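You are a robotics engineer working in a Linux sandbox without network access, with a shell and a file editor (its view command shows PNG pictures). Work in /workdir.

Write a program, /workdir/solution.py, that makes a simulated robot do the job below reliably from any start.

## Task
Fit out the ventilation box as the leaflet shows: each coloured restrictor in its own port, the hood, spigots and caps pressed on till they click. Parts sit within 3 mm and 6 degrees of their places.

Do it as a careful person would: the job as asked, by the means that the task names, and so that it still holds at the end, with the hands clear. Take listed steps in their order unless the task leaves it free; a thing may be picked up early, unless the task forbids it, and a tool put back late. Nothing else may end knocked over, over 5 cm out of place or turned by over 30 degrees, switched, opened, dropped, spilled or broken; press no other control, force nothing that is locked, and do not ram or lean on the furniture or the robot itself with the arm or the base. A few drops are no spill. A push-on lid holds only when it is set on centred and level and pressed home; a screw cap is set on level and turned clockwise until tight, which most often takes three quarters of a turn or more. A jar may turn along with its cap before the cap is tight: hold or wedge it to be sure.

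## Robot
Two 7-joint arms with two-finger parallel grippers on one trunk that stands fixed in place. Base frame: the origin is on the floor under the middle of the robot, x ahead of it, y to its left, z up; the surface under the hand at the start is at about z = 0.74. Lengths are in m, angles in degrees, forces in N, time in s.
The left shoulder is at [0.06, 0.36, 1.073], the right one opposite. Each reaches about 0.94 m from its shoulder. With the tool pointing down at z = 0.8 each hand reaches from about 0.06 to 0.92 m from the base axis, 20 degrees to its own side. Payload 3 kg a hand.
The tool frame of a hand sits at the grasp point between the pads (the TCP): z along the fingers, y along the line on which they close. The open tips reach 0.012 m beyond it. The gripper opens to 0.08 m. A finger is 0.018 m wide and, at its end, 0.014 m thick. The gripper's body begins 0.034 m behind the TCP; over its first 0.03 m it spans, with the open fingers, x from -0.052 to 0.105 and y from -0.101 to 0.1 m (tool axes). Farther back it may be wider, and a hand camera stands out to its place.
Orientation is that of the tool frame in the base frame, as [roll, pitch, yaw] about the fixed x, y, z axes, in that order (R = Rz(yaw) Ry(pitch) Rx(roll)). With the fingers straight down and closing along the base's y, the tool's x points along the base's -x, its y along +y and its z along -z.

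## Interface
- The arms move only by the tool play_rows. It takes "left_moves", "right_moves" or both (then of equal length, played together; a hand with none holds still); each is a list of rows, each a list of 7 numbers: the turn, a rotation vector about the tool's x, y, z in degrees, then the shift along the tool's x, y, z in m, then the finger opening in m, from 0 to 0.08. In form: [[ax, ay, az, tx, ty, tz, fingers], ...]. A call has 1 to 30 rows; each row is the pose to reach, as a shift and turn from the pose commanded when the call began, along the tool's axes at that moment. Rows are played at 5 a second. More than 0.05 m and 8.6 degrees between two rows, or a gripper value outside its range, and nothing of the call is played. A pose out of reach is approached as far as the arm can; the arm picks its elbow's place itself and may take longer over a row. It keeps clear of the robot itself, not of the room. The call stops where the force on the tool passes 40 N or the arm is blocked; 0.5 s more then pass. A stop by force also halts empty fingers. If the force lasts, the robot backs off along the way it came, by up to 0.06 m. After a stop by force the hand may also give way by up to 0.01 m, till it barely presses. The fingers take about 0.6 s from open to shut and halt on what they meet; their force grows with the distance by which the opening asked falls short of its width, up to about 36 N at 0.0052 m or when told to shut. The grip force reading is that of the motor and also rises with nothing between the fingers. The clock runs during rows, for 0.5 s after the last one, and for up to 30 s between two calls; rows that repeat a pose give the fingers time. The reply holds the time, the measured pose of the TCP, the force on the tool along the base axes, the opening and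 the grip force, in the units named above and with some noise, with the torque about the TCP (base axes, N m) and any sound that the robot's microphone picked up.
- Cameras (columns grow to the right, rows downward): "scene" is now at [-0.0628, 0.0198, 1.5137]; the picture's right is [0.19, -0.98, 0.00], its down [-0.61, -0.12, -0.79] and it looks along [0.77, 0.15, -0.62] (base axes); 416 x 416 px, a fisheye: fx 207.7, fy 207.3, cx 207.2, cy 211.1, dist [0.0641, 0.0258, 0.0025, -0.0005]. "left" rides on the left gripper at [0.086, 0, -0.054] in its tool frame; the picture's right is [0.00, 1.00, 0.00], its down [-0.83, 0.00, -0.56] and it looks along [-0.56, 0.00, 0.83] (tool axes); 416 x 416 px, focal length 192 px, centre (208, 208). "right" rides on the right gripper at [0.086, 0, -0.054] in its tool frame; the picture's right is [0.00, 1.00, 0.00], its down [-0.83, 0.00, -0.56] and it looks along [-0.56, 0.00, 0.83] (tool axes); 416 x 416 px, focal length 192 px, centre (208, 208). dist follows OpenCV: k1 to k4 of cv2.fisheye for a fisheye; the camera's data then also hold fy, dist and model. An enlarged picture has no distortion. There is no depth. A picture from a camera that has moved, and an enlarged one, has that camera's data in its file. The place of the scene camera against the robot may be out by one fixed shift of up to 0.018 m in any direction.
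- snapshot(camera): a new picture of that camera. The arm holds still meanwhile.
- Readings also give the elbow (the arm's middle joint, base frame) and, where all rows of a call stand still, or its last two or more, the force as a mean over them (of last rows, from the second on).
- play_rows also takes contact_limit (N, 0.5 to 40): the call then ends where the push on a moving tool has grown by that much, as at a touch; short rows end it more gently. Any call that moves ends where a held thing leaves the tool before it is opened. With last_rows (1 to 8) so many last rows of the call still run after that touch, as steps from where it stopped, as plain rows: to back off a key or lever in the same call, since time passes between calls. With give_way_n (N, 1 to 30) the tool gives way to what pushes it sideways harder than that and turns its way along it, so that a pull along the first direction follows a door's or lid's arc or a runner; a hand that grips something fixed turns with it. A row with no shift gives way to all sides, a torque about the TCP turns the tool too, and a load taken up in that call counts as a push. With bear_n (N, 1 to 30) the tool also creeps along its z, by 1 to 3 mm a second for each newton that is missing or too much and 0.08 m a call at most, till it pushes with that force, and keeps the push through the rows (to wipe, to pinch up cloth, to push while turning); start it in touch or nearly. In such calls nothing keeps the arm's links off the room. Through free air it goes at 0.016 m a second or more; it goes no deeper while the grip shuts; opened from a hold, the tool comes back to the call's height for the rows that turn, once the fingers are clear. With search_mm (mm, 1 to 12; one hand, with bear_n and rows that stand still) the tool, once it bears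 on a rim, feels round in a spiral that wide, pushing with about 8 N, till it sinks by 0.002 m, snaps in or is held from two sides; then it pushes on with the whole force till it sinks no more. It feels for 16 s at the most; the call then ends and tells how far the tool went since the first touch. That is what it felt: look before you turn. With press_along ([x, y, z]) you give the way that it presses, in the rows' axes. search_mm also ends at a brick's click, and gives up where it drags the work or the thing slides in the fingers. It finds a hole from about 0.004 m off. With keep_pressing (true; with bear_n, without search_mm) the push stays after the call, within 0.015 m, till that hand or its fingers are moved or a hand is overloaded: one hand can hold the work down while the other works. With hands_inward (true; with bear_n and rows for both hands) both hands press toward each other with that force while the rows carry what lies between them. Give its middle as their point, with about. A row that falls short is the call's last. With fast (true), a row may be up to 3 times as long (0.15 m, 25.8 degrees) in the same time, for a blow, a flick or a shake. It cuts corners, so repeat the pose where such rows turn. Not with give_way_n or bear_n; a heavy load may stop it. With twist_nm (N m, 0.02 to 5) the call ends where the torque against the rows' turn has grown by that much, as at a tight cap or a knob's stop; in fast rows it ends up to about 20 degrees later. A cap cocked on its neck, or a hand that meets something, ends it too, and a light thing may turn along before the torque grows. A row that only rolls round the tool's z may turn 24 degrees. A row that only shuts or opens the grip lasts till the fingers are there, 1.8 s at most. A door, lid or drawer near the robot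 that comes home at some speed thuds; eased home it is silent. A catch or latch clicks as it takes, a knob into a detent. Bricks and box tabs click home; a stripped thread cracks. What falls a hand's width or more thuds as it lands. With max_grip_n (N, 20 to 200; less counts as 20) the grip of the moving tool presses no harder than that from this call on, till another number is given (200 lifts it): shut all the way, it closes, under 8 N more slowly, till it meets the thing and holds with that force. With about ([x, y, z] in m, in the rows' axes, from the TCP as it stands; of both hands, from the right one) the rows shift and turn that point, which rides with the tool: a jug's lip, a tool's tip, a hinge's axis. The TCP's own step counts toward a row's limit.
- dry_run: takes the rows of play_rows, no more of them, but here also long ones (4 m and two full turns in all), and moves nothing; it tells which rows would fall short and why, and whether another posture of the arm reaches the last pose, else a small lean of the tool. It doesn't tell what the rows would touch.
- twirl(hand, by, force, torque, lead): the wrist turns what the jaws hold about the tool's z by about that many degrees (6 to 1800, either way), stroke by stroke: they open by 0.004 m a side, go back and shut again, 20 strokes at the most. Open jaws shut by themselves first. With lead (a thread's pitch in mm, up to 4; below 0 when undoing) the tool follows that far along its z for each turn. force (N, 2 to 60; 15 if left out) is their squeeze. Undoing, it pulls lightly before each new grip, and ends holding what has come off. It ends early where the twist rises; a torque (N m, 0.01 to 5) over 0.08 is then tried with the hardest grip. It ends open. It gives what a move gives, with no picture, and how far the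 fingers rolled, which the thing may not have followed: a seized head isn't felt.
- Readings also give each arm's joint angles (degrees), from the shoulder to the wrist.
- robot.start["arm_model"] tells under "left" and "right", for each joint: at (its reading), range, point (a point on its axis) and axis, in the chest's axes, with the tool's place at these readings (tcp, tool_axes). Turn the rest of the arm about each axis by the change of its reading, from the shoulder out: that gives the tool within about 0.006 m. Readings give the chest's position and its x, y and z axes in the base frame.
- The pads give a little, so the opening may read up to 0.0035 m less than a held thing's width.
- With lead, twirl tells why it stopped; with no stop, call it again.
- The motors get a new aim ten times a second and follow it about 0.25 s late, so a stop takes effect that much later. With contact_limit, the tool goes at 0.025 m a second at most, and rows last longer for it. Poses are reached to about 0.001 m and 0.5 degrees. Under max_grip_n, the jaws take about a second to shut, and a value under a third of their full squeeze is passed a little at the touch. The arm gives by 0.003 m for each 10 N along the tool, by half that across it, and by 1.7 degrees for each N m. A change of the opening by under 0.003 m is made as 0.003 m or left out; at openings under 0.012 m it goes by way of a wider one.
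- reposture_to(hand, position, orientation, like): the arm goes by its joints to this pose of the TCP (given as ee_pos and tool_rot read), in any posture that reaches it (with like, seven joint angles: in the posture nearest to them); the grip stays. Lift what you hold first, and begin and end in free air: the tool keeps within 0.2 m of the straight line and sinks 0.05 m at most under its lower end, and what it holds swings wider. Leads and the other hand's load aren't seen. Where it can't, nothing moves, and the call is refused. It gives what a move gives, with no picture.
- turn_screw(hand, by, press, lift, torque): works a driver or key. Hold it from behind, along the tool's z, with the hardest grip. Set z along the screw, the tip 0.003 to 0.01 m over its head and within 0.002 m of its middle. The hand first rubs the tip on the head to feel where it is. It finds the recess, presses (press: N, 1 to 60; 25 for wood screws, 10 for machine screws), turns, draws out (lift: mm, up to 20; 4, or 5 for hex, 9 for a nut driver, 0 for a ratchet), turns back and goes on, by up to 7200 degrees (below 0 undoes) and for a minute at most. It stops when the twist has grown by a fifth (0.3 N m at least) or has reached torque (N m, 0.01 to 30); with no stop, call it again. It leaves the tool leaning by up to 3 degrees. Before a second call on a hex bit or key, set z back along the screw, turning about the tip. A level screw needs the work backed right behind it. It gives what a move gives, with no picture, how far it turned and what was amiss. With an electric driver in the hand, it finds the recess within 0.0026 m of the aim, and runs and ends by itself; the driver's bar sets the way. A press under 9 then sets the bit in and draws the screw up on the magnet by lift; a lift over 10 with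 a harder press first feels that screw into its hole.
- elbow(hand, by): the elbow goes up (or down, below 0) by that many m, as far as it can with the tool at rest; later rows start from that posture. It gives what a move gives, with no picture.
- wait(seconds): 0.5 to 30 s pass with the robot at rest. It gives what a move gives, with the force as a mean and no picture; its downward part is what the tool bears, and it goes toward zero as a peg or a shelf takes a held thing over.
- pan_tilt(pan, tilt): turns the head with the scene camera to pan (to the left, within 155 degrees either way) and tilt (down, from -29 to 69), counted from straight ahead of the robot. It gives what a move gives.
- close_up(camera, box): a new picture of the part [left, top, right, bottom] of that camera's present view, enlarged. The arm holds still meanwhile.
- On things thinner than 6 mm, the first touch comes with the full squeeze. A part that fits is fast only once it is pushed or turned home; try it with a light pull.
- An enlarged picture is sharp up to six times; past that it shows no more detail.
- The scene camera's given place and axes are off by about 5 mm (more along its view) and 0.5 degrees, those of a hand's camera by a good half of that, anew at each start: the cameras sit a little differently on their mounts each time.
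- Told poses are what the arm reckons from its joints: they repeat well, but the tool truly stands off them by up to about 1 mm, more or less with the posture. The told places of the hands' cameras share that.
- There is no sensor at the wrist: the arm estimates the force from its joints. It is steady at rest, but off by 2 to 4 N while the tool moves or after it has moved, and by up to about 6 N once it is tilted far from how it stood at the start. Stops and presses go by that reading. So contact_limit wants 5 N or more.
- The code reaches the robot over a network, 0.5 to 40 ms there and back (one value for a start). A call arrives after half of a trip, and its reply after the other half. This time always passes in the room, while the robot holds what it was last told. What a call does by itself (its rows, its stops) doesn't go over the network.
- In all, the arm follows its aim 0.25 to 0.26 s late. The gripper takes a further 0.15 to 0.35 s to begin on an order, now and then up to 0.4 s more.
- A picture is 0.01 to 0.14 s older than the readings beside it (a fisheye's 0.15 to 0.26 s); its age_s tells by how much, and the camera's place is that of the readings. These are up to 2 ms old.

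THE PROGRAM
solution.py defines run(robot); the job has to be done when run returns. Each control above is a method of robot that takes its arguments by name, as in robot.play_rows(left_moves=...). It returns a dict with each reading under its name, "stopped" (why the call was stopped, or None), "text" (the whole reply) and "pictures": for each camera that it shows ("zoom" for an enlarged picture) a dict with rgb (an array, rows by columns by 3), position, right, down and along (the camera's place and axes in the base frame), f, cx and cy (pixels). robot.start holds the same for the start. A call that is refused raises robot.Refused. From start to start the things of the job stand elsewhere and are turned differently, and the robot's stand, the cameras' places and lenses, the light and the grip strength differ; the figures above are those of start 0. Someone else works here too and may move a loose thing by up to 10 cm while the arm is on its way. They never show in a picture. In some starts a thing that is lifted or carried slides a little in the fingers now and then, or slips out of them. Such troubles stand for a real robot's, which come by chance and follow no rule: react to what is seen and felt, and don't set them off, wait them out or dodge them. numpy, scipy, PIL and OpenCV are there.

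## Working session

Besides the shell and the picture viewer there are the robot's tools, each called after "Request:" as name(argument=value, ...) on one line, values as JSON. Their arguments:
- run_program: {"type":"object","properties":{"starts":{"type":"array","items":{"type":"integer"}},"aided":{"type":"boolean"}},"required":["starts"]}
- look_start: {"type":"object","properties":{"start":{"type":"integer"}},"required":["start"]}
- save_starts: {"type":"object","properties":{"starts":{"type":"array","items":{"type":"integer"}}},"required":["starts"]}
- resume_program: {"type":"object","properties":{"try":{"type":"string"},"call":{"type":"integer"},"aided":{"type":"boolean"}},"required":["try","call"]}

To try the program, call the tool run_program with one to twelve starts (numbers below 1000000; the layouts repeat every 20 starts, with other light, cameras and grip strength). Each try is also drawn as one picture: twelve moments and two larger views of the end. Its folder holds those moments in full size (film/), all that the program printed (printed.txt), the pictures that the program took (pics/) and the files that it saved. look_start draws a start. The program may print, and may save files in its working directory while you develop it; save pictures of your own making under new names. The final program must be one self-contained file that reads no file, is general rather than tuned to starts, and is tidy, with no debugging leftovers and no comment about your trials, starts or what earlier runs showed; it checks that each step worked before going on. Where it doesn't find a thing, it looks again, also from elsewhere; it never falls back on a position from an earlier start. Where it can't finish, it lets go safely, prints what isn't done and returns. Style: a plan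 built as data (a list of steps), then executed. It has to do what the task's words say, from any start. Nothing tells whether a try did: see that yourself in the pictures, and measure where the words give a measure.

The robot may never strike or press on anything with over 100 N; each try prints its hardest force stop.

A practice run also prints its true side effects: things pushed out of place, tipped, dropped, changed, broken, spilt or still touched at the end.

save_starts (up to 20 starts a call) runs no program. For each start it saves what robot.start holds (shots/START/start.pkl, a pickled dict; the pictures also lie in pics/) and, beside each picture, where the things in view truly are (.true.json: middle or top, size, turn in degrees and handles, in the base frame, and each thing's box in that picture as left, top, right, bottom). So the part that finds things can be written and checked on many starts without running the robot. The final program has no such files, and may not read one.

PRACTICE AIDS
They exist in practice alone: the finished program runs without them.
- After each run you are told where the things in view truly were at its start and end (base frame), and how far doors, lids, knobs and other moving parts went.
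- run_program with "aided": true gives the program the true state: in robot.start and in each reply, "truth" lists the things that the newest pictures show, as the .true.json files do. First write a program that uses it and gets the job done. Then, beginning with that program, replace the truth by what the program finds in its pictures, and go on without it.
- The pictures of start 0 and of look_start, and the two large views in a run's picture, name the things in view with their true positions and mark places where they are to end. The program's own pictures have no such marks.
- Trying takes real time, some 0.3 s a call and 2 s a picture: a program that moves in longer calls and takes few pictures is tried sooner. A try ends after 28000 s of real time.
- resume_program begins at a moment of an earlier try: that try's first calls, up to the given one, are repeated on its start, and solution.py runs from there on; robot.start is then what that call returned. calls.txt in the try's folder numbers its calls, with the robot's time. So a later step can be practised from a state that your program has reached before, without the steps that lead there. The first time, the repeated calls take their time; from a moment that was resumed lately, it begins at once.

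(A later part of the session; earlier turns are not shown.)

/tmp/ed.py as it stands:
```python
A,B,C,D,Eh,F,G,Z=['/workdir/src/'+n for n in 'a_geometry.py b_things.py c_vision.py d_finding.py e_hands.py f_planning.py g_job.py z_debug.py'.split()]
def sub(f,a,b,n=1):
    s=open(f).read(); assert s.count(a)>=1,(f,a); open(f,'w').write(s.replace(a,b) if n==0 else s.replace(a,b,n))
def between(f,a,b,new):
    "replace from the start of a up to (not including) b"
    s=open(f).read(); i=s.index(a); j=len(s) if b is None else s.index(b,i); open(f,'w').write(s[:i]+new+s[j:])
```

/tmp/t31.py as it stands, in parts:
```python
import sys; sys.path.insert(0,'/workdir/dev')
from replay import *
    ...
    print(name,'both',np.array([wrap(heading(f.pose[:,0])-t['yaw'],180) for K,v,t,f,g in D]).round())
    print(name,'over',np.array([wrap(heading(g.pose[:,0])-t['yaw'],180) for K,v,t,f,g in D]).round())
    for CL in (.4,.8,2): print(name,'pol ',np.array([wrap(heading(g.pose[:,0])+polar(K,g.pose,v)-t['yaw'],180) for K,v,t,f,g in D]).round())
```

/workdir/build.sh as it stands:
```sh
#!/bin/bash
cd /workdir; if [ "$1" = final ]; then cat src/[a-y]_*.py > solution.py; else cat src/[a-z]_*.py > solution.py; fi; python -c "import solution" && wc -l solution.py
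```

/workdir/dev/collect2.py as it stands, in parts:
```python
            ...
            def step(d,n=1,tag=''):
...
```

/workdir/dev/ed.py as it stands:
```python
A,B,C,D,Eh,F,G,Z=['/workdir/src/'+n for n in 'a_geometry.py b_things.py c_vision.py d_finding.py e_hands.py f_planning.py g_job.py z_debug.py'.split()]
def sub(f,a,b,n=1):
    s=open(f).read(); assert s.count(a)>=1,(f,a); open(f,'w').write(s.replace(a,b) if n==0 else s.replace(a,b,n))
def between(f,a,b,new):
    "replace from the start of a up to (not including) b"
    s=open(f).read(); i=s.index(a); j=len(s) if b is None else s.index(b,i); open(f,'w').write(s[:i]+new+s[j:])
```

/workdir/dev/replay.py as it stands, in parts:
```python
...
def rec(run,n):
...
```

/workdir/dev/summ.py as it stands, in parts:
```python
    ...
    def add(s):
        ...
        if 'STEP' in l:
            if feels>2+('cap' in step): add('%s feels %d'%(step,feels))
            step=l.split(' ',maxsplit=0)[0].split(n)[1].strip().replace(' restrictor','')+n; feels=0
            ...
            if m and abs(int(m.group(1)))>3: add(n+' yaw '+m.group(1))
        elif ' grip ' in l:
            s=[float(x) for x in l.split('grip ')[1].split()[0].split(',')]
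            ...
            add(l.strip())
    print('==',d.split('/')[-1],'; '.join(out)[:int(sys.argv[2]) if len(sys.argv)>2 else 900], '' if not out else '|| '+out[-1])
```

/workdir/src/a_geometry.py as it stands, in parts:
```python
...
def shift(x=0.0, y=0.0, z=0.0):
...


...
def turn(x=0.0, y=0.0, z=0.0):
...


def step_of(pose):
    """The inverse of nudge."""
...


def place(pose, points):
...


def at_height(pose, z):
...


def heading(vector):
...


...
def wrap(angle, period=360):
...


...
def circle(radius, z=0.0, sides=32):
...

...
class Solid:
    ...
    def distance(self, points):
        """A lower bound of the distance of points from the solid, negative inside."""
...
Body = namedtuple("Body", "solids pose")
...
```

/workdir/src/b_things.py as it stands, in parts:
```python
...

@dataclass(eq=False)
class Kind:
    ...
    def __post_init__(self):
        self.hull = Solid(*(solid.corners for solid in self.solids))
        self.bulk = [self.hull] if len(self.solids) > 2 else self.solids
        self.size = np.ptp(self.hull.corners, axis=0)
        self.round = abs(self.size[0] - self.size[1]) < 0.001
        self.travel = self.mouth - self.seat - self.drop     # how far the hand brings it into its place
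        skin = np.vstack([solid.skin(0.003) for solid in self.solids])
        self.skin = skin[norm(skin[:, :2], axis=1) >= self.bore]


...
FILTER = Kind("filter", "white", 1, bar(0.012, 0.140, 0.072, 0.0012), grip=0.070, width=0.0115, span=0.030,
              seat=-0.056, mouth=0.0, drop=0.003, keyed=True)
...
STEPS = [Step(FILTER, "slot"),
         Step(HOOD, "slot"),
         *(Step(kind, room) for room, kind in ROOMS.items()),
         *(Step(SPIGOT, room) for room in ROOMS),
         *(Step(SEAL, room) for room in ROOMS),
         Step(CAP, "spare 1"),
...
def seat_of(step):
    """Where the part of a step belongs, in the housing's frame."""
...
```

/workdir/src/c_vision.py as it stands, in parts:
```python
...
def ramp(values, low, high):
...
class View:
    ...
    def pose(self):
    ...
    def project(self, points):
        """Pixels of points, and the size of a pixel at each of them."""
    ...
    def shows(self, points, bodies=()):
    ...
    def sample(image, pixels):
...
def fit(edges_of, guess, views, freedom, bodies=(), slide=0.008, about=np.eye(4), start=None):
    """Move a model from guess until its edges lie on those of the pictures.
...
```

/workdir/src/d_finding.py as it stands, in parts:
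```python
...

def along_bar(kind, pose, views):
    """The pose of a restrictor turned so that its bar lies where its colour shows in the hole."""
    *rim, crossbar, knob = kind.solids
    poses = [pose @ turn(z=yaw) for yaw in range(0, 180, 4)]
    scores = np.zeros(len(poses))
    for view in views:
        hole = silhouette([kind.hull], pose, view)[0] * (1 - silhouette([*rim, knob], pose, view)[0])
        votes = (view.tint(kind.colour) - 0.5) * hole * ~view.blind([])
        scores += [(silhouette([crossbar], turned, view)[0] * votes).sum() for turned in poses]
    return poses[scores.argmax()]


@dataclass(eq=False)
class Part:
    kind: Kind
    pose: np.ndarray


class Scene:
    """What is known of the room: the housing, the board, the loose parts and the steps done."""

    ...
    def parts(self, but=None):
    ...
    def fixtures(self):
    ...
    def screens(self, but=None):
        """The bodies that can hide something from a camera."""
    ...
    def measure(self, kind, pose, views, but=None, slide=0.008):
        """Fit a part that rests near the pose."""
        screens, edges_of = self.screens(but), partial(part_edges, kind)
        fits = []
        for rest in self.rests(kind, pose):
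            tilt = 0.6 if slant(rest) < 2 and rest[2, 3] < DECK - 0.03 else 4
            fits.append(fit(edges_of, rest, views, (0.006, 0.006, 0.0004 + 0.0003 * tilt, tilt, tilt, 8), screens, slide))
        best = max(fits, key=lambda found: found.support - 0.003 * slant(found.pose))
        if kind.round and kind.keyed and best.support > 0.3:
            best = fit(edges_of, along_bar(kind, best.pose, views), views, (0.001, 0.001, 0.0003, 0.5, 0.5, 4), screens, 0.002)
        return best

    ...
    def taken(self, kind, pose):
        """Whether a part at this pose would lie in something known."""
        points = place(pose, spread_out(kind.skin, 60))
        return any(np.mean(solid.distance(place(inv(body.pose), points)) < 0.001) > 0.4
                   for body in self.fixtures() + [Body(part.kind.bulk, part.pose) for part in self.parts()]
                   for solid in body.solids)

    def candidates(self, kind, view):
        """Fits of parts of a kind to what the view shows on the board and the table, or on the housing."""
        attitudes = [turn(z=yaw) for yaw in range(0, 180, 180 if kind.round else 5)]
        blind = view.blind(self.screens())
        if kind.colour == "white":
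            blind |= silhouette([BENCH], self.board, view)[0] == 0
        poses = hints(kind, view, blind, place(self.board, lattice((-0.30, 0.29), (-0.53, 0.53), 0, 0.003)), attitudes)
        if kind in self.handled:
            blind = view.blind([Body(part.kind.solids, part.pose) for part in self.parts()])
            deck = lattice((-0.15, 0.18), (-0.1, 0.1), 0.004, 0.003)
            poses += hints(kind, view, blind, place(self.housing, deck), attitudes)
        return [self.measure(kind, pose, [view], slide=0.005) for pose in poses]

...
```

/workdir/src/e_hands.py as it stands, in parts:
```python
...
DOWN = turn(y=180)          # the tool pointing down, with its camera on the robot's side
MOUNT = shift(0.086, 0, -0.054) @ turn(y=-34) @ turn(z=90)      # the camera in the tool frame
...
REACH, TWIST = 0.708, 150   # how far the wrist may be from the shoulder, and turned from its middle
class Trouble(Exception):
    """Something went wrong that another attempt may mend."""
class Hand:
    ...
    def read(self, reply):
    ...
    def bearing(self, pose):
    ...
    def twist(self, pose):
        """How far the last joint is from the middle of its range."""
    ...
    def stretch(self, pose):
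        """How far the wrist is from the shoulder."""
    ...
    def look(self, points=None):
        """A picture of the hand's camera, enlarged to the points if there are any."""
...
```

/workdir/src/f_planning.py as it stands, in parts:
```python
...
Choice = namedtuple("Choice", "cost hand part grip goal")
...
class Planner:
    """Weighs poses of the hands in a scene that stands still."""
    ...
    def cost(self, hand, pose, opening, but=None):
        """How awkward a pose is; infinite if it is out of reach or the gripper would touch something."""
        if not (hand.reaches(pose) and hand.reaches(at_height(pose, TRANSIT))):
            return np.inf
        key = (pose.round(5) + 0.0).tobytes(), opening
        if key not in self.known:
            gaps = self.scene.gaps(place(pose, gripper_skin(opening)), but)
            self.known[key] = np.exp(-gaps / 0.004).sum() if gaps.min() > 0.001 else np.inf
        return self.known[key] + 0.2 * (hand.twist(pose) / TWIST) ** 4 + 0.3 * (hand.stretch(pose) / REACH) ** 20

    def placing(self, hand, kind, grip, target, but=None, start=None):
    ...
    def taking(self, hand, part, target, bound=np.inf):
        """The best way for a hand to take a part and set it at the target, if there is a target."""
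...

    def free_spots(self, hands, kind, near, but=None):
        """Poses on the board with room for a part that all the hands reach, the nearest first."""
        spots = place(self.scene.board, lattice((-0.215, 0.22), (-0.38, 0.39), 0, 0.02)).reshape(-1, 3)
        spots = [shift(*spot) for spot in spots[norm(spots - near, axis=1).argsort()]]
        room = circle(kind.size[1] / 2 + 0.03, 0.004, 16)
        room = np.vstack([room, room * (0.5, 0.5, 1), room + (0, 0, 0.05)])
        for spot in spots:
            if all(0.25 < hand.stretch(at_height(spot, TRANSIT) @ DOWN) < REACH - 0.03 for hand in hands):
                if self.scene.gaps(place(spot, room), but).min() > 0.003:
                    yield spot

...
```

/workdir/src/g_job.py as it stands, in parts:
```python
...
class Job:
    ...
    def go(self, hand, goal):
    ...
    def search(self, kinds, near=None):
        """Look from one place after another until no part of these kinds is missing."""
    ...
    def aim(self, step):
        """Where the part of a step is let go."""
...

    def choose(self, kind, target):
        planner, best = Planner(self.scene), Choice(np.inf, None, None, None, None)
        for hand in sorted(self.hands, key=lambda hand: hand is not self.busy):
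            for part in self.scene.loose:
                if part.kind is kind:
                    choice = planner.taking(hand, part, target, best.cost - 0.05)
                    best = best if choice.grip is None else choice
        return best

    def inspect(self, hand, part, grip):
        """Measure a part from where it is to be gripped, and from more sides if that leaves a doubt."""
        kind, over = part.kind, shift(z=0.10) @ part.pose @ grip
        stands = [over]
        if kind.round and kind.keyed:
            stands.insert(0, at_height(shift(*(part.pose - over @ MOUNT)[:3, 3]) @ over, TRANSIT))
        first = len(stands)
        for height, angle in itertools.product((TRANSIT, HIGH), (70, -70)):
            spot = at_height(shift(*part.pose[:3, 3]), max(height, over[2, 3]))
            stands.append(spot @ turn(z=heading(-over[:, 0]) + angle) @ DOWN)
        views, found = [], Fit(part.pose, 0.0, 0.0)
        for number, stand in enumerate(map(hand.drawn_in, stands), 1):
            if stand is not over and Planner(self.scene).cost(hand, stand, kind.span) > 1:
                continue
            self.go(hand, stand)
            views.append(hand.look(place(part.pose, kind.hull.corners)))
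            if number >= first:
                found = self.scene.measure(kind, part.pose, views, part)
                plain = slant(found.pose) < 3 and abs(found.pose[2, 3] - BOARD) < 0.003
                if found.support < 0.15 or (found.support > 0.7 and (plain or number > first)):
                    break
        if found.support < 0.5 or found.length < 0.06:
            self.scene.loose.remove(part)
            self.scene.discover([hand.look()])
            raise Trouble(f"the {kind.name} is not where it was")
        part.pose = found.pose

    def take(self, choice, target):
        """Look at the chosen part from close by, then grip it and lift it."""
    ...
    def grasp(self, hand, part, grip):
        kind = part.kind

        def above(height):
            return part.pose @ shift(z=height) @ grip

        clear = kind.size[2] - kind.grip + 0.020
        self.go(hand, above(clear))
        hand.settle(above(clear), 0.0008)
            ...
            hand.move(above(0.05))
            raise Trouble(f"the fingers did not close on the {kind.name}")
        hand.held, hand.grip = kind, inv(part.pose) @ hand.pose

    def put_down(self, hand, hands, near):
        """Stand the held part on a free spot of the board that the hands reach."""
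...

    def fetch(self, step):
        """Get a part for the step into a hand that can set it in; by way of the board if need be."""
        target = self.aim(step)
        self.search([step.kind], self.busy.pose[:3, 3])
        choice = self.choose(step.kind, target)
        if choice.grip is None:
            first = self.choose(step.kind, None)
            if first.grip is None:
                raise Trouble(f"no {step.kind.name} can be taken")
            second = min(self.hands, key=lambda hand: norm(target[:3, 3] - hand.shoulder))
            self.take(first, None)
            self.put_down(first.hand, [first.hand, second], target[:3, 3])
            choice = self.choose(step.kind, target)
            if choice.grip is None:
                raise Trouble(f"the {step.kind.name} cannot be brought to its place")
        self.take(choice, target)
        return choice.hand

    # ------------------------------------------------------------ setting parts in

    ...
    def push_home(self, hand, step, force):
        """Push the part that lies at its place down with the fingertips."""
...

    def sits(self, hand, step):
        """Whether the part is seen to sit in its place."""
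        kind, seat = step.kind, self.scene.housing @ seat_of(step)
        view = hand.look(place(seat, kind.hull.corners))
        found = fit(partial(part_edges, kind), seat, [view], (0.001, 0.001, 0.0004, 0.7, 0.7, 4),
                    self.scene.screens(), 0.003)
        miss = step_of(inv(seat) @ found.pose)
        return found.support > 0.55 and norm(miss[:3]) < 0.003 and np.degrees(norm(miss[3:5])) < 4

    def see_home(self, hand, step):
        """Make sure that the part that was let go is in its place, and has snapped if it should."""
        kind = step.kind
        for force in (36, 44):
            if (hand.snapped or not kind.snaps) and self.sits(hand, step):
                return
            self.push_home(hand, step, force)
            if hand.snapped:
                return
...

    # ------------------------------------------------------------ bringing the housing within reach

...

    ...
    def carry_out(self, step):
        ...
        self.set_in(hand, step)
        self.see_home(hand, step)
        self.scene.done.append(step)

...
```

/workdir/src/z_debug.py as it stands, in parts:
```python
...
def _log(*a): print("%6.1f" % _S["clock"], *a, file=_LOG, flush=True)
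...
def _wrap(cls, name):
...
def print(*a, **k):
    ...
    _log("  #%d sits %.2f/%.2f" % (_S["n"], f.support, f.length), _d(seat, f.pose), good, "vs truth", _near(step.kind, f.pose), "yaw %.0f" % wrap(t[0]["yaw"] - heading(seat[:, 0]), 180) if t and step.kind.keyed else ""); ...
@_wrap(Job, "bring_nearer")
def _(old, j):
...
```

```bash
cd /workdir && python - <<'E'
import sys; sys.path.insert(0,'/workdir/dev')
from ed import *
between(D,'def along_bar','@dataclass','''def along_bar(kind, pose, views):
    """The pose of a restrictor turned so that its bar lies where the hole has the colour of the disc."""
    *_, crossbar, knob = kind.solids
    hole = crossbar.corners[:, 0].max()
    radii = np.linspace(0.0069, hole - 0.0007, 6)
    rings = np.array([circle(radius, 0.005, 360) for radius in (*radii, hole + 0.0012)])
    alike = np.zeros((len(radii), 360))
    for view in views:
        centred = fit(partial(part_edges, kind), pose, [view], (0.001, 0.001, 0.0003, 0.3, 0.3, 0.01), slide=0.002).pose
        points = place(centred, rings)
        shown = view.shows(points.reshape(-1, 3), [Body([knob], centred)]).reshape(rings.shape[:2])[:-1]
        colours = np.log(view.sample(view.rgb, view.project(points)[0]) + 4)
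        unlike = norm(colours[:-1] - np.median(colours[-1], axis=0), axis=-1).clip(0, 0.7) * shown
        alike += shown * unlike.sum(1, keepdims=True) / shown.sum(1, keepdims=True).clip(1) - unlike
    wide = np.degrees(np.arcsin(0.0024 / radii))[:, None]
    scores = [(alike * ramp(wide - abs(wrap(np.arange(360) - yaw, 180)), -5, 5)).sum() for yaw in range(180)]
    return pose @ turn(z=np.argmax(scores))


''')
sub(D,"    alike = np.zeros((len(radii), 360))","    votes = np.zeros((len(radii), 360))"); sub(D,"        alike += shown","        votes += shown"); sub(D,"[(alike * ramp","[(votes * ramp")
sub(D,'''        if kind.round and kind.keyed and best.support > 0.3:
            best = fit(edges_of, along_bar(kind, best.pose, views), views, (0.001, 0.001, 0.0003, 0.5, 0.5, 4), screens, 0.002)
''','''        if kind.barred and best.support > 0.3:
            turned = along_bar(kind, best.pose, views[:1])
            best = fit(edges_of, turned, views, (0.001, 0.001, 0.0003, 0.5, 0.5, 0.01), screens, 0.002)
''')
sub(D,'''def along_bar(kind, pose, views):''','''def along_bar(kind, pose, view):''')
sub(D,"views[:1])","views[0])")
between(D,"    votes = np.zeros((len(radii), 360))","    wide = np.deg",'''    centred = fit(partial(part_edges, kind), pose, [view], (0.001, 0.001, 0.0003, 0.3, 0.3, 0.01), slide=0.002).pose
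    points = place(centred, rings)
    shown = view.shows(points.reshape(-1, 3), [Body([knob], centred)]).reshape(rings.shape[:2])[:-1]
    colours = np.log(view.sample(view.rgb, view.project(points)[0]) + 4)
    unlike = norm(colours[:-1] - np.median(colours[-1], axis=0), axis=-1).clip(0, 0.7) * shown
    votes = shown * unlike.sum(1, keepdims=True) / shown.sum(1, keepdims=True).clip(1) - unlike
''')
sub(B,'''        self.travel =''','''        self.barred = self.round and self.keyed     # only a bar across its hole shows how it is turned
        self.travel =''')
between(D,'''        return any(np.mean(solid.distance''','    def candidates','''        bodies = self.fixtures() + [Body([part.kind.hull], part.pose) for part in self.parts()]
        return any(np.mean(solid.distance(place(inv(body.pose), points)) < 0.001) > 0.4
                   for body in bodies for solid in body.solids)

''')
sub(F,'''        return self.known[key] + 0.2 * (hand.twist(pose) / TWIST) ** 4 + 0.3 * (hand.stretch(pose) / REACH) ** 20
''','''        across = max(0, -hand.sign * hand.bearing(pose))
        return (self.known[key] + 0.2 * (hand.twist(pose) / TWIST) ** 4 + 0.3 * (hand.stretch(pose) / REACH) ** 20
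                + (across / 60) ** 8)
''')
sub(F,'''    def free_spots(''','''    def overhead(self, hand, point, like):
        """A pose that puts the hand's camera right over a point, turned about like another pose."""
        def cost(pose):
            return self.cost(hand, pose, hand.opening) + abs(hand.twist(pose) - hand.twist(like)) / 300
        stands = [shift(*point[:2], z) @ turn(z=yaw) @ DOWN @ shift(x=-MOUNT[0, 3])
                  for z in (TRANSIT, HIGH) for yaw in range(0, 360, 15)]
        return min(stands, key=cost) if min(map(cost, stands)) < np.inf else like

    def free_spots(''')
sub(G,'''        if kind.round and kind.keyed:
            stands.insert(0, at_height(shift(*(part.pose - over @ MOUNT)[:3, 3]) @ over, TRANSIT))
''','''        if kind.barred:
            stands.insert(0, Planner(self.scene).overhead(hand, part.pose[:3, 3], over))
''')
sub(G,'''            if stand is not over and Planner(self.scene).cost(hand, stand, kind.span) > 1:''','''            if number > first and Planner(self.scene).cost(hand, stand, kind.span) > 1:''')
between(G,'    def sits','    def see_home','''    def sits(self, hand, step):
        """Whether the part is seen to sit in its place."""
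        kind, seat = step.kind, self.scene.housing @ seat_of(step)
        view = hand.look(place(seat, kind.hull.corners))
        found = fit(partial(part_edges, kind), seat, [view], (0.001, 0.001, 0.0004, 0.7, 0.7, 2),
                    self.scene.screens(), 0.003)
        miss = step_of(inv(seat) @ found.pose)
        return found.support > 0.55 and norm(miss[:3]) < 0.003 and np.degrees(norm(miss[3:5])) < 4

    def bar_is_straight(self, hand, step):
        """Whether a restrictor in its port lies along the housing, as seen from right above."""
        seat = self.scene.housing @ seat_of(step)
        self.go(hand, Planner(self.scene).overhead(hand, seat[:3, 3], hand.pose))
        found = along_bar(step.kind, seat, hand.look(place(seat, step.kind.hull.corners)))
        return abs(wrap(heading((inv(seat) @ found)[:, 0]), 180)) < 4.5

''')
between(G,'    def see_home','    # ------------------------------------------------------------ bringing','''    def is_home(self, hand, step):
        """Whether the part that was let go is in its place and has snapped if it should, after a push if need be."""
        kind = step.kind
        for force in (36, 44):
            if (hand.snapped or not kind.snaps) and self.sits(hand, step):
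                return True
            self.push_home(hand, step, force)
            if hand.snapped:
                return True
        return not kind.snaps and self.sits(hand, step)

''')
sub(G,'''        self.see_home(hand, step)
''','''        if not self.is_home(hand, step) or (step.kind.barred and not self.bar_is_straight(hand, step)):
            self.scene.loose.append(Part(step.kind, self.scene.housing @ seat_of(step)))
            raise Trouble(f"the {step.kind.name} does not sit in its place")
''')
between(G,'    def choose','    def inspect','''    def choose(self, kind, target):
        planner, best = Planner(self.scene), Choice(np.inf, None, None, None, None)
        for hand in sorted(self.hands, key=lambda hand: hand is not self.busy):
            for part in self.scene.loose:
                if part.kind is kind:
                    choice = planner.taking(hand, part, target, best.cost - 0.05)
                    best = best if choice.grip is None else choice
        return best

    def relay(self, kind, target):
        """The best way to bring a part to its place by way of the board: its cost, the first grip and the hands."""
        first = self.choose(kind, None)
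        if first.grip is None:
            return np.inf, first, []
        second = min(self.hands, key=lambda hand: norm(target[:3, 3] - hand.shoulder))
        planner, hands = Planner(self.scene), [first.hand, second]
        spots = itertools.islice(planner.free_spots(hands, kind, target[:3, 3], first.part), 1)
        more = min((planner.taking(second, Part(kind, spot @ turn(z=yaw)), target).cost
                    for spot in spots for yaw in (0, 90)), default=np.inf)
        return first.cost + more + (10 if kind is FILTER else 0.3), first, hands

''')
between(G,'    def fetch','    # ------------------------------------------------------------ setting','''    def fetch(self, step):
        """Get a part for the step into a hand that can set it in; by way of the board if that is better."""
        target = self.aim(step)
        self.search([step.kind], self.busy.pose[:3, 3])
        choice = self.choose(step.kind, target)
        if choice.cost > 2:
            cost, first, hands = self.relay(step.kind, target)
            if cost < choice.cost:
                self.take(first, None)
                self.put_down(first.hand, hands, target[:3, 3])
                choice = self.choose(step.kind, target)
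        if choice.grip is None:
            raise Trouble(f"no {step.kind.name} can be brought to its place")
        self.take(choice, target)
        return choice.hand

''')
sub(G,'''raise Trouble(f"the fingers did not close on the {kind.name}")''','''raise Trouble(f"the fingers did not close on the {kind.name}")''')
sub(Z,'@_wrap(Job, "bring_nearer")','''@_wrap(Hand, "set_fingers")
def _(old, h, w):
    old(h, w)
    if w == 0 and h.width > .001: _S["w"] = h.width; _log("  closed %.4f" % h.width)
_along = along_bar
def along_bar(kind, pose, view):
    p = _along(kind, pose, view)
    if traceback.extract_stack()[-2].name == "bar_is_straight": _log("  #%d bar %.0f" % (_S["n"], wrap(heading((inv(pose) @ p)[:, 0]), 180)))
    return p
@_wrap(Job, "bring_nearer")''')
sub('/workdir/dev/summ.py',"        elif ' grip ' in l:","        elif ' bar ' in l:\n            if abs(int(l.split()[-1]))>3: add(l[8:].strip())\n        elif ' grip ' in l:")
sub('/workdir/dev/summ.py',"feels>2+('cap' in step)","feels>2+('cap' in step or 'hood' in step)")
sub('/workdir/dev/summ.py',"'' if not out else '|| '+out[-1])","'' if len('; '.join(out))<900 else '|| '+out[-1])")
E
./build.sh; python - <<'E'
import re
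s=open('/tmp/t31.py').read()
s=s[:s.index("    print(name,'over'")]
open('/tmp/t31.py','w').write(s)
E
python /tmp/t31.py 021_start101 021_start105 021_start108 021_start120 020_start20 020_start35 020_start51; cat /tmp/t11.py | head -40
```

```text
1576 solution.py
g both [-0. -0. -1. -0. -1. -0.  0. -0. -0.]
y both [ 1.  1. -1. -0.  0. -2. -1. -0.  0.  0.  3.  1.  1.  1. -1.]
r both [ 2. -1. -0.  0.  1.  0.  7.]
import sys; sys.path.insert(0,'dev')
from core import *
import pickle
class R: start=pickle.load(open('shots/0/start.pkl','rb'))
hands=[Hand(R,'left'),Hand(R,'right')]
p=R.start['pictures']['left']; (np.round(inv(hands[0].pose@MOUNT)@hands[0].view_of(p).told,3))
for run in RUNS:
    L,T,cams,H=calibrated(run); V=[l['view'] for l in L if l['tag'] in('over','cal')]
    f=run+'/scene.pkl'
    S=Scene(); S.housing=H; S.board=find_board(V,H)
    if os.path.exists(f): S.loose=[Part(KINDS[i],p) for i,p in pickle.load(open(f,'rb'))]
    else: S.discover(V); pickle.dump([(KINDS.index(p.kind),p.pose) for p in S.loose],open(f,'wb'))
    t=time.time(); out=[]
    for st in STEPS:
        P=Planner(S); tg=S.housing@seat_of(st)@shift(z=st.kind.drop)
        C=[P.taking(h,p,tg) for h in hands for p in S.loose if p.kind is st.kind]
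        if not C: out.append(st.kind.name[:3]+':none'); S.done.append(st); continue
        c=min(C,key=lambda c:c.cost)
        if c.cost==np.inf:
            c=min([P.taking(h,p,None) for h in hands for p in S.loose if p.kind is st.kind],key=lambda c:c.cost)
            out.append('%s:RELAY(%s%.1f,%s)'%(st.kind.name[:3],c.hand.side[0],c.cost,'/'.join('%.1f'%min(P.placing(h,st.kind,g,tg)[0]+c_ for c_,g in grips_of(st.kind)) for h in hands)))
        else: out.append('%s:%s%.1f%s'%(st.kind.name[:3],c.hand.side[0],c.cost,'L%.0f'%slant(c.grip) if slant(c.grip)>1 else ''))
        S.loose.remove(c.part); S.done.append(st)
    print(run[-2:],round(time.time()-t),' '.join(out))
```

Request:
run_program(starts=[103,106,109,110,111,114,115,127], aided=true)

```text
start 103: the program ran to its end; ended at 737 s after 529 calls; force stops 0; side effects: none; picture: runs/022_start103/film.png
truly, at the start (base frame, m): air distribution housing middle [0.782, 0.245, 0.793], turned -175.0 degrees; pleated filter middle [0.651, 0.378, 0.785], turned -89.0 degrees; green flow restrictor middle [0.495, 0.257, 0.76], turned -84.0 degrees; yellow flow restrictor middle [0.473, 0.105, 0.76], turned -168.0 degrees; red flow restrictor middle [0.665, 0.511, 0.76], turned 17.0 degrees; yellow flow restrictor middle [0.476, 0.177, 0.76], turned -106.0 degrees; blue duct seal middle [0.503, 0.012, 0.754], turned -82.0 degrees; blue duct seal middle [0.579, -0.333, 0.752], turned 108.0 degrees; blue duct seal middle [0.686, 0.024, 0.754], turned 173.0 degrees; blue duct seal middle [0.735, -0.299, 0.754], turned -71.0 degrees; orange filter hood middle [0.554, 0.449, 0.759], turned 120.0 degrees; black duct spigot middle [0.499, -0.11, 0.774], turned -124.0 degrees; black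 duct spigot middle [0.524, -0.195, 0.774], turned -89.0 degrees; black duct spigot middle [0.476, -0.284, 0.774], turned -6.0 degrees; black duct spigot middle [0.666, -0.093, 0.774], turned -92.0 degrees; white blanking cap middle [0.512, 0.354, 0.757], turned -89.0 degrees
truly, at the end (base frame, m): air distribution housing middle [0.749, 0.257, 0.793], turned -175.0 degrees; blue duct seal middle [0.619, 0.201, 0.848], turned -57.0 degrees; blue duct seal middle [0.696, 0.296, 0.848], turned 40.0 degrees; blue duct seal middle [0.788, 0.217, 0.848], turned -171.0 degrees; orange filter hood middle [0.855, 0.267, 0.84], turned -174.0 degrees; black duct spigot middle [0.788, 0.216, 0.854], turned -41.0 degrees; black duct spigot middle [0.695, 0.296, 0.854], turned -50.0 degrees; black duct spigot middle [0.779, 0.304, 0.854], turned 49.0 degrees; black duct spigot middle [0.618, 0.201, 0.854], turned -71.0 degrees; white blanking cap middle [0.61, 0.288, 0.837], turned -61.0 degrees; white blanking cap middle [0.703, 0.209, 0.837], turned -79.0 degrees
done 16

start 106: the program ran to its end; ended at 600 s after 445 calls; force stops 0; side effects: none; picture: runs/022_start106/film.png
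truly, at the start (base frame, m): air distribution housing middle [0.631, 0.075, 0.793], turned -92.0 degrees; pleated filter middle [0.633, 0.325, 0.785], turned -92.0 degrees; green flow restrictor middle [0.482, 0.117, 0.76], turned 67.0 degrees; yellow flow restrictor middle [0.485, -0.028, 0.76], turned 2.0 degrees; red flow restrictor middle [0.43, 0.188, 0.76], turned -20.0 degrees; yellow flow restrictor middle [0.494, 0.031, 0.76], turned -95.0 degrees; blue duct seal middle [0.567, -0.243, 0.754], turned -92.0 degrees; blue duct seal middle [0.565, -0.328, 0.754], turned -92.0 degrees; blue duct seal middle [0.659, -0.166, 0.754], turned -114.0 degrees; blue duct seal middle [0.655, -0.33, 0.754], turned -92.0 degrees; orange filter hood middle [0.592, 0.438, 0.759], turned -33.0 degrees; black duct spigot middle [0.443, -0.114, 0.774], turned -79.0 degrees; black duct spigot middle [0.443, -0.245, 0.774], turned -20.0 degrees; black duct spigot middle [0.459, -0.348, 0.774], turned 90.0 degrees; black duct spigot middle [0.569, -0.158, 0.774], turned -92.0 degrees; white blanking cap middle [0.444, 0.275, 0.757], turned 88.0 degrees
truly, at the end (base frame, m): air distribution housing middle [0.631, 0.075, 0.793], turned -92.0 degrees; yellow flow restrictor middle [0.586, 0.026, 0.84], turned -91.0 degrees; blue duct seal middle [0.587, 0.112, 0.848], turned -48.0 degrees; blue duct seal middle [0.671, -0.061, 0.848], turned -108.0 degrees; blue duct seal middle [0.585, 0.027, 0.848], turned -51.0 degrees; orange filter hood middle [0.634, 0.182, 0.84], turned -91.0 degrees; black duct spigot middle [0.676, 0.109, 0.854], turned -76.0 degrees; black duct spigot middle [0.671, -0.061, 0.854], turned -12.0 degrees; black duct spigot middle [0.585, 0.027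, 0.854], turned 125.0 degrees; black duct spigot middle [0.588, 0.112, 0.854], turned -49.0 degrees; white blanking cap middle [0.673, 0.024, 0.837], turned 82.0 degrees; white blanking cap middle [0.583, -0.058, 0.837], turned -81.0 degrees
done 16

start 109: the program ran to its end; ended at 572 s after 432 calls; force stops 0; side effects: none; picture: runs/022_start109/film.png
truly, at the start (base frame, m): air distribution housing middle [0.657, 0.152, 0.793], turned -91.0 degrees; pleated filter middle [0.658, 0.402, 0.785], turned -91.0 degrees; green flow restrictor middle [0.489, 0.279, 0.76], turned -81.0 degrees; yellow flow restrictor middle [0.46, 0.037, 0.76], turned 88.0 degrees; red flow restrictor middle [0.594, 0.474, 0.76], turned 160.0 degrees; yellow flow restrictor middle [0.503, 0.198, 0.76], turned -46.0 degrees; blue duct seal middle [0.594, -0.167, 0.754], turned -91.0 degrees; blue duct seal middle [0.592, -0.252, 0.754], turned -91.0 degrees; blue duct seal middle [0.675, -0.127, 0.754], turned 11.0 degrees; blue duct seal middle [0.692, -0.27, 0.754], turned 152.0 degrees; orange filter hood middle [0.68, 0.506, 0.759], turned -162.0 degrees; black duct spigot middle [0.507, -0.079, 0.774], turned -91.0 degrees; black duct spigot middle [0.505, -0.164, 0.774], turned -91.0 degrees; black duct spigot middle [0.453, -0.293, 0.771], turned -165.0 degrees; black duct spigot middle [0.597, -0.082, 0.774], turned -91.0 degrees; white blanking cap middle [0.538, 0.394, 0.757], turned 18.0 degrees
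truly, at the end (base frame, m): air distribution housing middle [0.657, 0.152, 0.793], turned -91.0 degrees; yellow flow restrictor middle [0.613, 0.103, 0.84], turned -91.0 degrees; blue duct seal middle [0.612, 0.103, 0.848], turned 32.0 degrees; blue duct seal middle [0.698, 0.017, 0.848], turned -179.0 degrees; orange filter hood middle [0.66, 0.259, 0.84], turned -92.0 degrees; black duct spigot middle [0.702, 0.186, 0.854], turned -64.0 degrees; black duct spigot middle [0.612, 0.103, 0.854], turned -82.0 degrees; black duct spigot middle [0.698, 0.016, 0.854], turned -142.0 degrees; black duct spigot middle [0.614, 0.188, 0.854], turned -57.0 degrees; white blanking cap middle [0.7, 0.101, 0.837], turned -4.0 degrees; white blanking cap middle [0.61, 0.018, 0.837], turned -121.0 degrees
done 16

start 110: the program ran to its end; ended at 613 s after 484 calls; force stops 0; side effects: none; picture: runs/022_start110/film.png
truly, at the start (base frame, m): air distribution housing middle [0.676, 0.073, 0.793], turned -91.0 degrees; pleated filter middle [0.677, 0.323, 0.785], turned -91.0 degrees; green flow restrictor middle [0.527, 0.132, 0.76], turned -91.0 degrees; yellow flow restrictor middle [0.487, 0.002, 0.76], turned -174.0 degrees; red flow restrictor middle [0.529, 0.207, 0.76], turned -91.0 degrees; yellow flow restrictor middle [0.526, 0.057, 0.76], turned -91.0 degrees; blue duct seal middle [0.614, -0.245, 0.754], turned -91.0 degrees; blue duct seal middle [0.612, -0.33, 0.754], turned -91.0 degrees; blue duct seal middle [0.704, -0.247, 0.754], turned -91.0 degrees; blue duct seal middle [0.702, -0.332, 0.754], turned -91.0 degrees; orange filter hood middle [0.51, 0.411, 0.759], turned -177.0 degrees; black duct spigot middle [0.709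, -0.148, 0.774], turned -94.0 degrees; black duct spigot middle [0.504, -0.272, 0.774], turned 43.0 degrees; black duct spigot middle [0.526, -0.383, 0.771], turned 131.0 degrees; black duct spigot middle [0.506, -0.133, 0.774], turned 30.0 degrees; white blanking cap middle [0.613, 0.478, 0.757], turned 58.0 degrees
truly, at the end (base frame, m): air distribution housing middle [0.676, 0.073, 0.793], turned -91.0 degrees; blue duct seal middle [0.717, -0.063, 0.848], turned -67.0 degrees; blue duct seal middle [0.632, 0.025, 0.848], turned -66.0 degrees; orange filter hood middle [0.678, 0.18, 0.84], turned -91.0 degrees; black duct spigot middle [0.633, 0.109, 0.854], turned -47.0 degrees; black duct spigot middle [0.717, -0.063, 0.854], turned 48.0 degrees; black duct spigot middle [0.631, 0.024, 0.854], turned 170.0 degrees; black duct spigot middle [0.721, 0.107, 0.854], turned -12.0 degrees; white blanking cap middle [0.719, 0.022, 0.837], turned 30.0 degrees; white blanking cap middle [0.629, -0.061, 0.837], turned 174.0 degrees
done 16

start 111: the program ran to its end; ended at 614 s after 438 calls; force stops 0; side effects: none; picture: runs/022_start111/film.png
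truly, at the start (base frame, m): air distribution housing middle [0.656, 0.209, 0.793], turned -5.0 degrees; pleated filter middle [0.589, 0.363, 0.785], turned -93.0 degrees; green flow restrictor middle [0.497, 0.453, 0.76], turned 83.0 degrees; yellow flow restrictor middle [0.408, 0.008, 0.76], turned 14.0 degrees; red flow restrictor middle [0.437, 0.251, 0.76], turned -93.0 degrees; yellow flow restrictor middle [0.436, 0.071, 0.76], turned -159.0 degrees; blue duct seal middle [0.508, -0.204, 0.754], turned -93.0 degrees; blue duct seal middle [0.504, -0.289, 0.754], turned -93.0 degrees; blue duct seal middle [0.625, -0.185, 0.754], turned -81.0 degrees; blue duct seal middle [0.581, -0.279, 0.754], turned -90.0 degrees; orange filter hood middle [0.654, 0.513, 0.759], turned 72.0 degrees; black duct spigot middle [0.388, -0.074, 0.774], turned -119.0 degrees; black duct spigot middle [0.418, -0.199, 0.774], turned -93.0 degrees; black duct spigot middle [0.385, -0.339, 0.771], turned 138.0 degrees; black duct spigot middle [0.486, -0.113, 0.774], turned 132.0 degrees; white blanking cap middle [0.422, 0.353, 0.757], turned -160.0 degrees
truly, at the end (base frame, m): air distribution housing middle [0.656, 0.209, 0.793], turned -5.0 degrees; yellow flow restrictor middle [0.701, 0.161, 0.84], turned -4.0 degrees; blue duct seal middle [0.795, 0.241, 0.848], turned -50.0 degrees; blue duct seal middle [0.702, 0.161, 0.848], turned -60.0 degrees; black duct spigot middle [0.794, 0.241, 0.854], turned -73.0 degrees; black duct spigot middle [0.701, 0.161, 0.854], turned -51.0 degrees; white blanking cap middle [0.709, 0.249, 0.837], turned -89.0 degrees; white blanking cap middle [0.786, 0.153, 0.837], turned -175.0 degrees
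done 16

start 114: the program ran to its end; ended at 638 s after 470 calls; force stops 0; side effects: none; picture: runs/022_start114/film.png
truly, at the start (base frame, m): air distribution housing middle [0.678, -0.025, 0.793], turned -88.0 degrees; pleated filter middle [0.666, 0.225, 0.785], turned -88.0 degrees; green flow restrictor middle [0.527, 0.026, 0.76], turned -88.0 degrees; yellow flow restrictor middle [0.541, -0.173, 0.76], turned -90.0 degrees; red flow restrictor middle [0.618, 0.371, 0.76], turned -78.0 degrees; yellow flow restrictor middle [0.489, -0.07, 0.76], turned -95.0 degrees; blue duct seal middle [0.632, -0.346, 0.754], turned -88.0 degrees; blue duct seal middle [0.635, -0.431, 0.754], turned -88.0 degrees; blue duct seal middle [0.722, -0.343, 0.754], turned -88.0 degrees; blue duct seal middle [0.749, -0.453, 0.754], turned -111.0 degrees; orange filter hood middle [0.616, 0.272, 0.759], turned -92.0 degrees; black duct spigot middle [0.54, -0.264, 0.774], turned -88.0 degrees; black duct spigot middle [0.542, -0.349, 0.774], turned -88.0 degrees; black duct spigot middle [0.545, -0.434, 0.774], turned -88.0 degrees; black duct spigot middle [0.683, -0.265, 0.774], turned 161.0 degrees; white blanking cap middle [0.502, 0.198, 0.757], turned 179.0 degrees
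truly, at the end (base frame, m): air distribution housing middle [0.678, -0.025, 0.793], turned -88.0 degrees; yellow flow restrictor middle [0.635, -0.076, 0.84], turned -88.0 degrees; blue duct seal middle [0.635, -0.076, 0.848], turned -53.0 degrees; blue duct seal middle [0.727, -0.159, 0.848], turned -70.0 degrees; orange filter hood middle [0.675, 0.082, 0.84], turned -88.0 degrees; black duct spigot middle [0.636, -0.076, 0.854], turned -73.0 degrees; black duct spigot middle [0.726, -0.158, 0.854], turned -73.0 degrees; black duct spigot middle [0.721, 0.012, 0.854], turned -53.0 degrees; black duct spigot middle [0.633, 0.009, 0.854], turned -155.0 degrees; white blanking cap middle [0.724, -0.073, 0.837], turned -154.0 degrees; white blanking cap middle [0.638, -0.161, 0.837], turned 146.0 degrees
done 16

start 115: the program ran to its end; ended at 692 s after 498 calls; force stops 0; side effects: none; picture: runs/022_start115/film.png
truly, at the start (base frame, m): air distribution housing middle [0.713, 0.252, 0.793], turned 3.0 degrees; pleated filter middle [0.593, 0.388, 0.785], turned -92.0 degrees; green flow restrictor middle [0.417, -0.043, 0.76], turned -27.0 degrees; yellow flow restrictor middle [0.656, 0.046, 0.76], turned -122.0 degrees; red flow restrictor middle [0.408, 0.212, 0.76], turned -175.0 degrees; yellow flow restrictor middle [0.403, 0.12, 0.76], turned 171.0 degrees; blue duct seal middle [0.611, -0.155, 0.754], turned -95.0 degrees; blue duct seal middle [0.524, -0.284, 0.754], turned 70.0 degrees; blue duct seal middle [0.548, 0.094, 0.754], turned -3.0 degrees; blue duct seal middle [0.623, -0.312, 0.754], turned -39.0 degrees; orange filter hood middle [0.669, 0.441, 0.759], turned 73.0 degrees; black duct spigot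 middle [0.534, -0.093, 0.774], turned 178.0 degrees; black duct spigot middle [0.433, -0.177, 0.774], turned -92.0 degrees; black duct spigot middle [0.399, -0.309, 0.773], turned 29.0 degrees; black duct spigot middle [0.55, -0.018, 0.774], turned -2.0 degrees; white blanking cap middle [0.525, 0.55, 0.757], turned 132.0 degrees
truly, at the end (base frame, m): air distribution housing middle [0.701, 0.259, 0.793], turned 2.0 degrees; yellow flow restrictor middle [0.835, 0.306, 0.84], turned 179.0 degrees; blue duct seal middle [0.664, 0.302, 0.848], turned -56.0 degrees; blue duct seal middle [0.752, 0.216, 0.848], turned 89.0 degrees; blue duct seal middle [0.834, 0.307, 0.848], turned 176.0 degrees; blue duct seal middle [0.667, 0.214, 0.852], turned 52.0 degrees; orange filter hood middle [0.594, 0.255, 0.84], turned 2.0 degrees; black duct spigot middle [0.835, 0.307, 0.854], turned -143.0 degrees; black duct spigot middle [0.752, 0.216, 0.854], turned -43.0 degrees; black duct spigot middle [0.667, 0.214, 0.854], turned -39.0 degrees; black duct spigot middle [0.665, 0.302, 0.854], turned 26.0 degrees; white blanking cap middle [0.837, 0.219, 0.837], turned 52.0 degrees; white blanking cap middle [0.75, 0.304, 0.837], turned -41.0 degrees
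done 16

start 127: the program ran to its end; ended at 463 s after 338 calls; force stops 0; side effects: none; picture: runs/022_start127/film.png
truly, at the start (base frame, m): air distribution housing middle [0.498, 0.13, 0.793], turned -90.0 degrees; pleated filter middle [0.492, 0.38, 0.785], turned -90.0 degrees; green flow restrictor middle [0.338, 0.186, 0.76], turned -36.0 degrees; yellow flow restrictor middle [0.334, 0.046, 0.76], turned 104.0 degrees; red flow restrictor middle [0.348, 0.259, 0.76], turned -90.0 degrees; yellow flow restrictor middle [0.348, 0.109, 0.76], turned -90.0 degrees; blue duct seal middle [0.445, -0.191, 0.754], turned -90.0 degrees; blue duct seal middle [0.453, -0.313, 0.754], turned 119.0 degrees; blue duct seal middle [0.553, -0.133, 0.754], turned 38.0 degrees; blue duct seal middle [0.541, -0.301, 0.754], turned -177.0 degrees; orange filter hood middle [0.342, 0.413, 0.759], turned 26.0 degrees; black duct spigot middle [0.318, -0.039, 0.774], turned 167.0 degrees; black duct spigot middle [0.351, -0.162, 0.774], turned 56.0 degrees; black duct spigot middle [0.302, -0.308, 0.772], turned -151.0 degrees; black duct spigot middle [0.445, -0.106, 0.774], turned -90.0 degrees; white blanking cap middle [0.432, 0.548, 0.756], turned -105.0 degrees
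truly, at the end (base frame, m): air distribution housing middle [0.498, 0.13, 0.793], turned -90.0 degrees; green flow restrictor middle [0.542, 0.165, 0.84], turned -89.0 degrees; yellow flow restrictor middle [0.544, -0.006, 0.84], turned 89.0 degrees; red flow restrictor middle [0.455, 0.164, 0.84], turned -90.0 degrees; yellow flow restrictor middle [0.456, 0.079, 0.84], turned -89.0 degrees; blue duct seal middle [0.445, -0.191, 0.754], turned -90.0 degrees; blue duct seal middle [0.453, -0.313, 0.754], turned 119.0 degrees; blue duct seal middle [0.553, -0.133, 0.754], turned 38.0 degrees; blue duct seal middle [0.541, -0.301, 0.754], turned -177.0 degrees; orange filter hood middle [0.498, 0.237, 0.84], turned 91.0 degrees; black duct spigot middle [0.455, 0.079, 0.854], turned 167.0 degrees; black duct spigot middle [0.542, 0.165, 0.854], turned 75.0 degrees; black duct spigot middle [0.302, -0.308, 0.772], turned -151.0 degrees; black duct spigot middle [0.543, -0.005, 0.854], turned -84.0 degrees; white blanking cap middle [0.432, 0.549, 0.756], turned -105.0 degrees; white blanking cap middle [0.544, 0.548, 0.756], turned -15.0 degrees
done 9
```

```bash
cd /workdir; python dev/summ.py 022 700; grep -h 'yaw' runs/022*/log.txt | awk '{print $NF}' | xargs;  awk '/STEP.*seal study/,/STEP.*cap/' runs/022_start115/log.txt | grep -v -e track -e ' grip '| cut -c1-140
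```

```text
== 022_start103 nearer 46.4 -> 11.4 [ 32.8 -14.4   0.2  -0.; #37 filter at slot: the filter cannot be set in as it is held; filter slot#31 feels 3; #58 filter at slot: the filter cannot be set in as it is held; filter slot#46 feels 3; #74 filter at slot: the filter cannot be set in as it is held; filter slot#64 feels 3; #144 grip 0.69,0.87 [ 0.4 0.  0.3 -0.8 -4.5 0.2]; #179 bar 4; #420 sits  0.02/0.14 F; seal bed 2#376 feels 6; seal study#429 feels 5; 737.0 END cpu 120 done 16 
== 022_start106 #180 bar 4; 599.6 END cpu 106 done 16 
== 022_start109 #85 grip 0.78,0.91 [ 1.9 -0.4 -2.1 -0.3 -3. -0. ]; 572.1 END cpu 112 done 16 
== 022_start110 #82 grip 0.80,0.93 [ 1.5 0.1 -1.7 -0.1 -3.3 -0.2]; #158 yaw 5; #161 bar 4; yellow bed 1#94 feels 8; 612.9 END cpu 99 done 16 
== 022_start111 #364 sits  0.03/0.15 F; seal study#343 feels 3; 614.0 END cpu 110 done 16 
== 022_start114 #309 sits  0.03/0.15 F; seal lounge#285 feels 3; #340 sits  0.02/0.15 F; seal bed 1#318 feels 3; #396 sits  0.01/0.14 F; seal study#372 feels 3; 637.9 END cpu 107 done 16 
== 022_start115 nearer 14.1 -> 0.9 [-11.8   7.1  -0.2  -0. ; #393 seal at study: the right hand fell short; seal study#380 feels 3; #427 sits  0.02/0.15 F; seal study#403 feels 3; 691.7 END cpu 117 done 16 
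== 022_start127 #47 hood at slot: the left hand fell short x4; #101 green at lounge: the fingers met something on their way to the green; #109 green at lounge: the green is not where it was; #122 None stopped row 9 (left hand): the held thing left the tool; #122 green at lounge: the green slipped out of the fingers; #190 grip 0.81,0.96 [ 2.  0.1 -1.9 0.3 -3.1 -0. ]; yellow bed 2#174 feels 3; #315 spigot at study: the right hand fell short x4; #330 spigot at study: a move was refused (row 1 steps farther than a row can; no; #333 spigot at study: the right hand fell short; #334 spigot at study: a move was refused (row 1 steps farther than a row can; no; #336 spigot at study: the right hand fell short; #336 No 
1 0 0 -1 -0 1 -0 1 -0 0 0 -0 -0 -1 0 -1 -0 0 0 -0 0 5 0 0 -1 0 0 1 1 0 -1 -0 -1 -0 -0 0 0 -3 -2 0 1 1 -1 1 -0
 518.8 STEP #380 seal study
 518.8  #380 take right cost 0.4 lean 0 [ 624. -311.  746.] relay
 531.1   #385 measure 0.99/0.28 [0.2 1.  1. ] slant 16 vs truth [ 1.1  0.5 -1.8]
 535.4   #388 measure 0.96/0.65 [0.  0.9 1.3] slant 16 vs truth [ 0.9  0.5 -1.5]
 543.9   #393 feel from [-0.8 -3.3] to [-0.1 -0.3 -0.2] F [-0.8  0.4  1.5]
 545.2   closed 0.0051
 546.5   w 0.0051 twist 33 q [ 134  -42 -133  124  -31   28    1]
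 551.8 PRINT seal at study: the right hand fell short
 557.2   #400 feel from [0.2 0.1] to [-0.6 -0.3 -0. ] F [1.4 2.1 0.9]
 559.0   #401 feel from [-0.6 -0.3] to [-0.   0.3  2.7] F [-0.4 -0.3  2.4]
 561.6 STEP #403 seal study
 561.6  #403 take left cost 0.9 lean 0 [610.  47. 749.] 
 574.5   #408 measure 0.96/0.28 [ 1.1  1.1 -0.4] slant 0 vs truth [-0.2  0.5 -0.1]
 579.7   #412 feel from [-0.1 -0. ] to [0.1 0.2 0.7] F [-0.2  1.1  2.8]
 581.0   closed 0.0051
 582.3   w 0.0051 twist -63 q [  7  45  26 100 -27  41 -92]
 591.1   #424 feel from [-0.1  0.2] to [-0.4  0.2 -0.7] F [1.2 0.2 1.5]
 593.7   #427 sits 0.02/0.15 [ 0.1  0.2  0.  -0.   0.  -0.1] False vs truth [  1.    1.6 -33.4] 
 602.2   #433 feel from [ 0.3 -0.5] to [0.9 0.4 4.6] F [0.9 1.5 9. ]
 605.2   #436 sits 0.59/0.14 [-1.4 -1.   0.4  0.6 -0.2  0.1] True vs truth [-0.5 -0.8 -5.1] 
 605.2 STEP #436 cap spare 1
```

```bash
cd /workdir && grep -h -A2 'sits.*False' runs/022*/log.txt | grep -v -e '^--' -e False | cut -c8-130; python - <<'E'
import sys; sys.path.insert(0,'/workdir/dev')
from replay import *
for run,ns in (('022_start115',(427,436)),('022_start114',(309,340))):
    for n in ns:
        v,S,r=rec(run,n); seat=S.housing@seat_of(STEPS[r['done']])
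        print([(t['centre'],t['tilt']) for t in r['truth'] if 'seal' in t['name'] and norm(t['centre'][:2]-seat[:2,3])<.02])
E
SC=0.7 python dev/replay.py 022_start115 4 427 436 022_start114:309 022_start114:318
```

```text
  #426 feel from [0.1 0.1] to [ 0.1 -0.8  0.3] F [ 0.6  1.8 -0.7]
  #429 sits 0.95/0.14 [-0.7  0.4  0.3  0.1  0.3 -0.6] True vs truth [-0.7  0.7 -1. ] 
  #370 feel from [0.2 0.2] to [-0.1  0.1  1.1] F [-0.6 -1.7  1. ]
  #373 sits 0.96/0.14 [ 0.5  0.8  0.4 -0.   0.1 -0.7] True vs truth [-0.8 -1.5 -1.8] 
  #315 feel from [ 0.2 -0.3] to [0.5 0.  1.1] F [-0.9  0.3  1.7]
  #318 sits 0.97/0.15 [ 0.4  0.3  0.1 -0.5 -0.3 -1.7] True vs truth [ 0.4 -0.4 -1.2] 
  #346 feel from [ 0.2 -0.3] to [0.3 0.6 0.6] F [-1.4  0.5  0.7]
  #349 sits 0.97/0.15 [-0.6  0.9  0.   0.3 -0.  -1.7] True vs truth [ 0.6  0.1 -1.3] 
  #402 feel from [ 0.2 -0.2] to [0.2 0.4 0.7] F [-0.1  0.3  0.7]
  #405 sits 0.91/0.15 [-0.4 -0.1  0.   0.4 -0.3 -0.5] True vs truth [ 0.8 -0.4 -1.2] 
  #433 feel from [ 0.3 -0.5] to [0.9 0.4 4.6] F [0.9 1.5 9. ]
  #436 sits 0.59/0.14 [-1.4 -1.   0.4  0.6 -0.2  0.1] True vs truth [-0.5 -0.8 -5.1] 
[([0.667, 0.213, 0.88], 1)]
[([0.667, 0.214, 0.852], 0)]
[([0.721, 0.012, 0.881], 0)]
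[([0.727, -0.158, 0.878], 0)]
```

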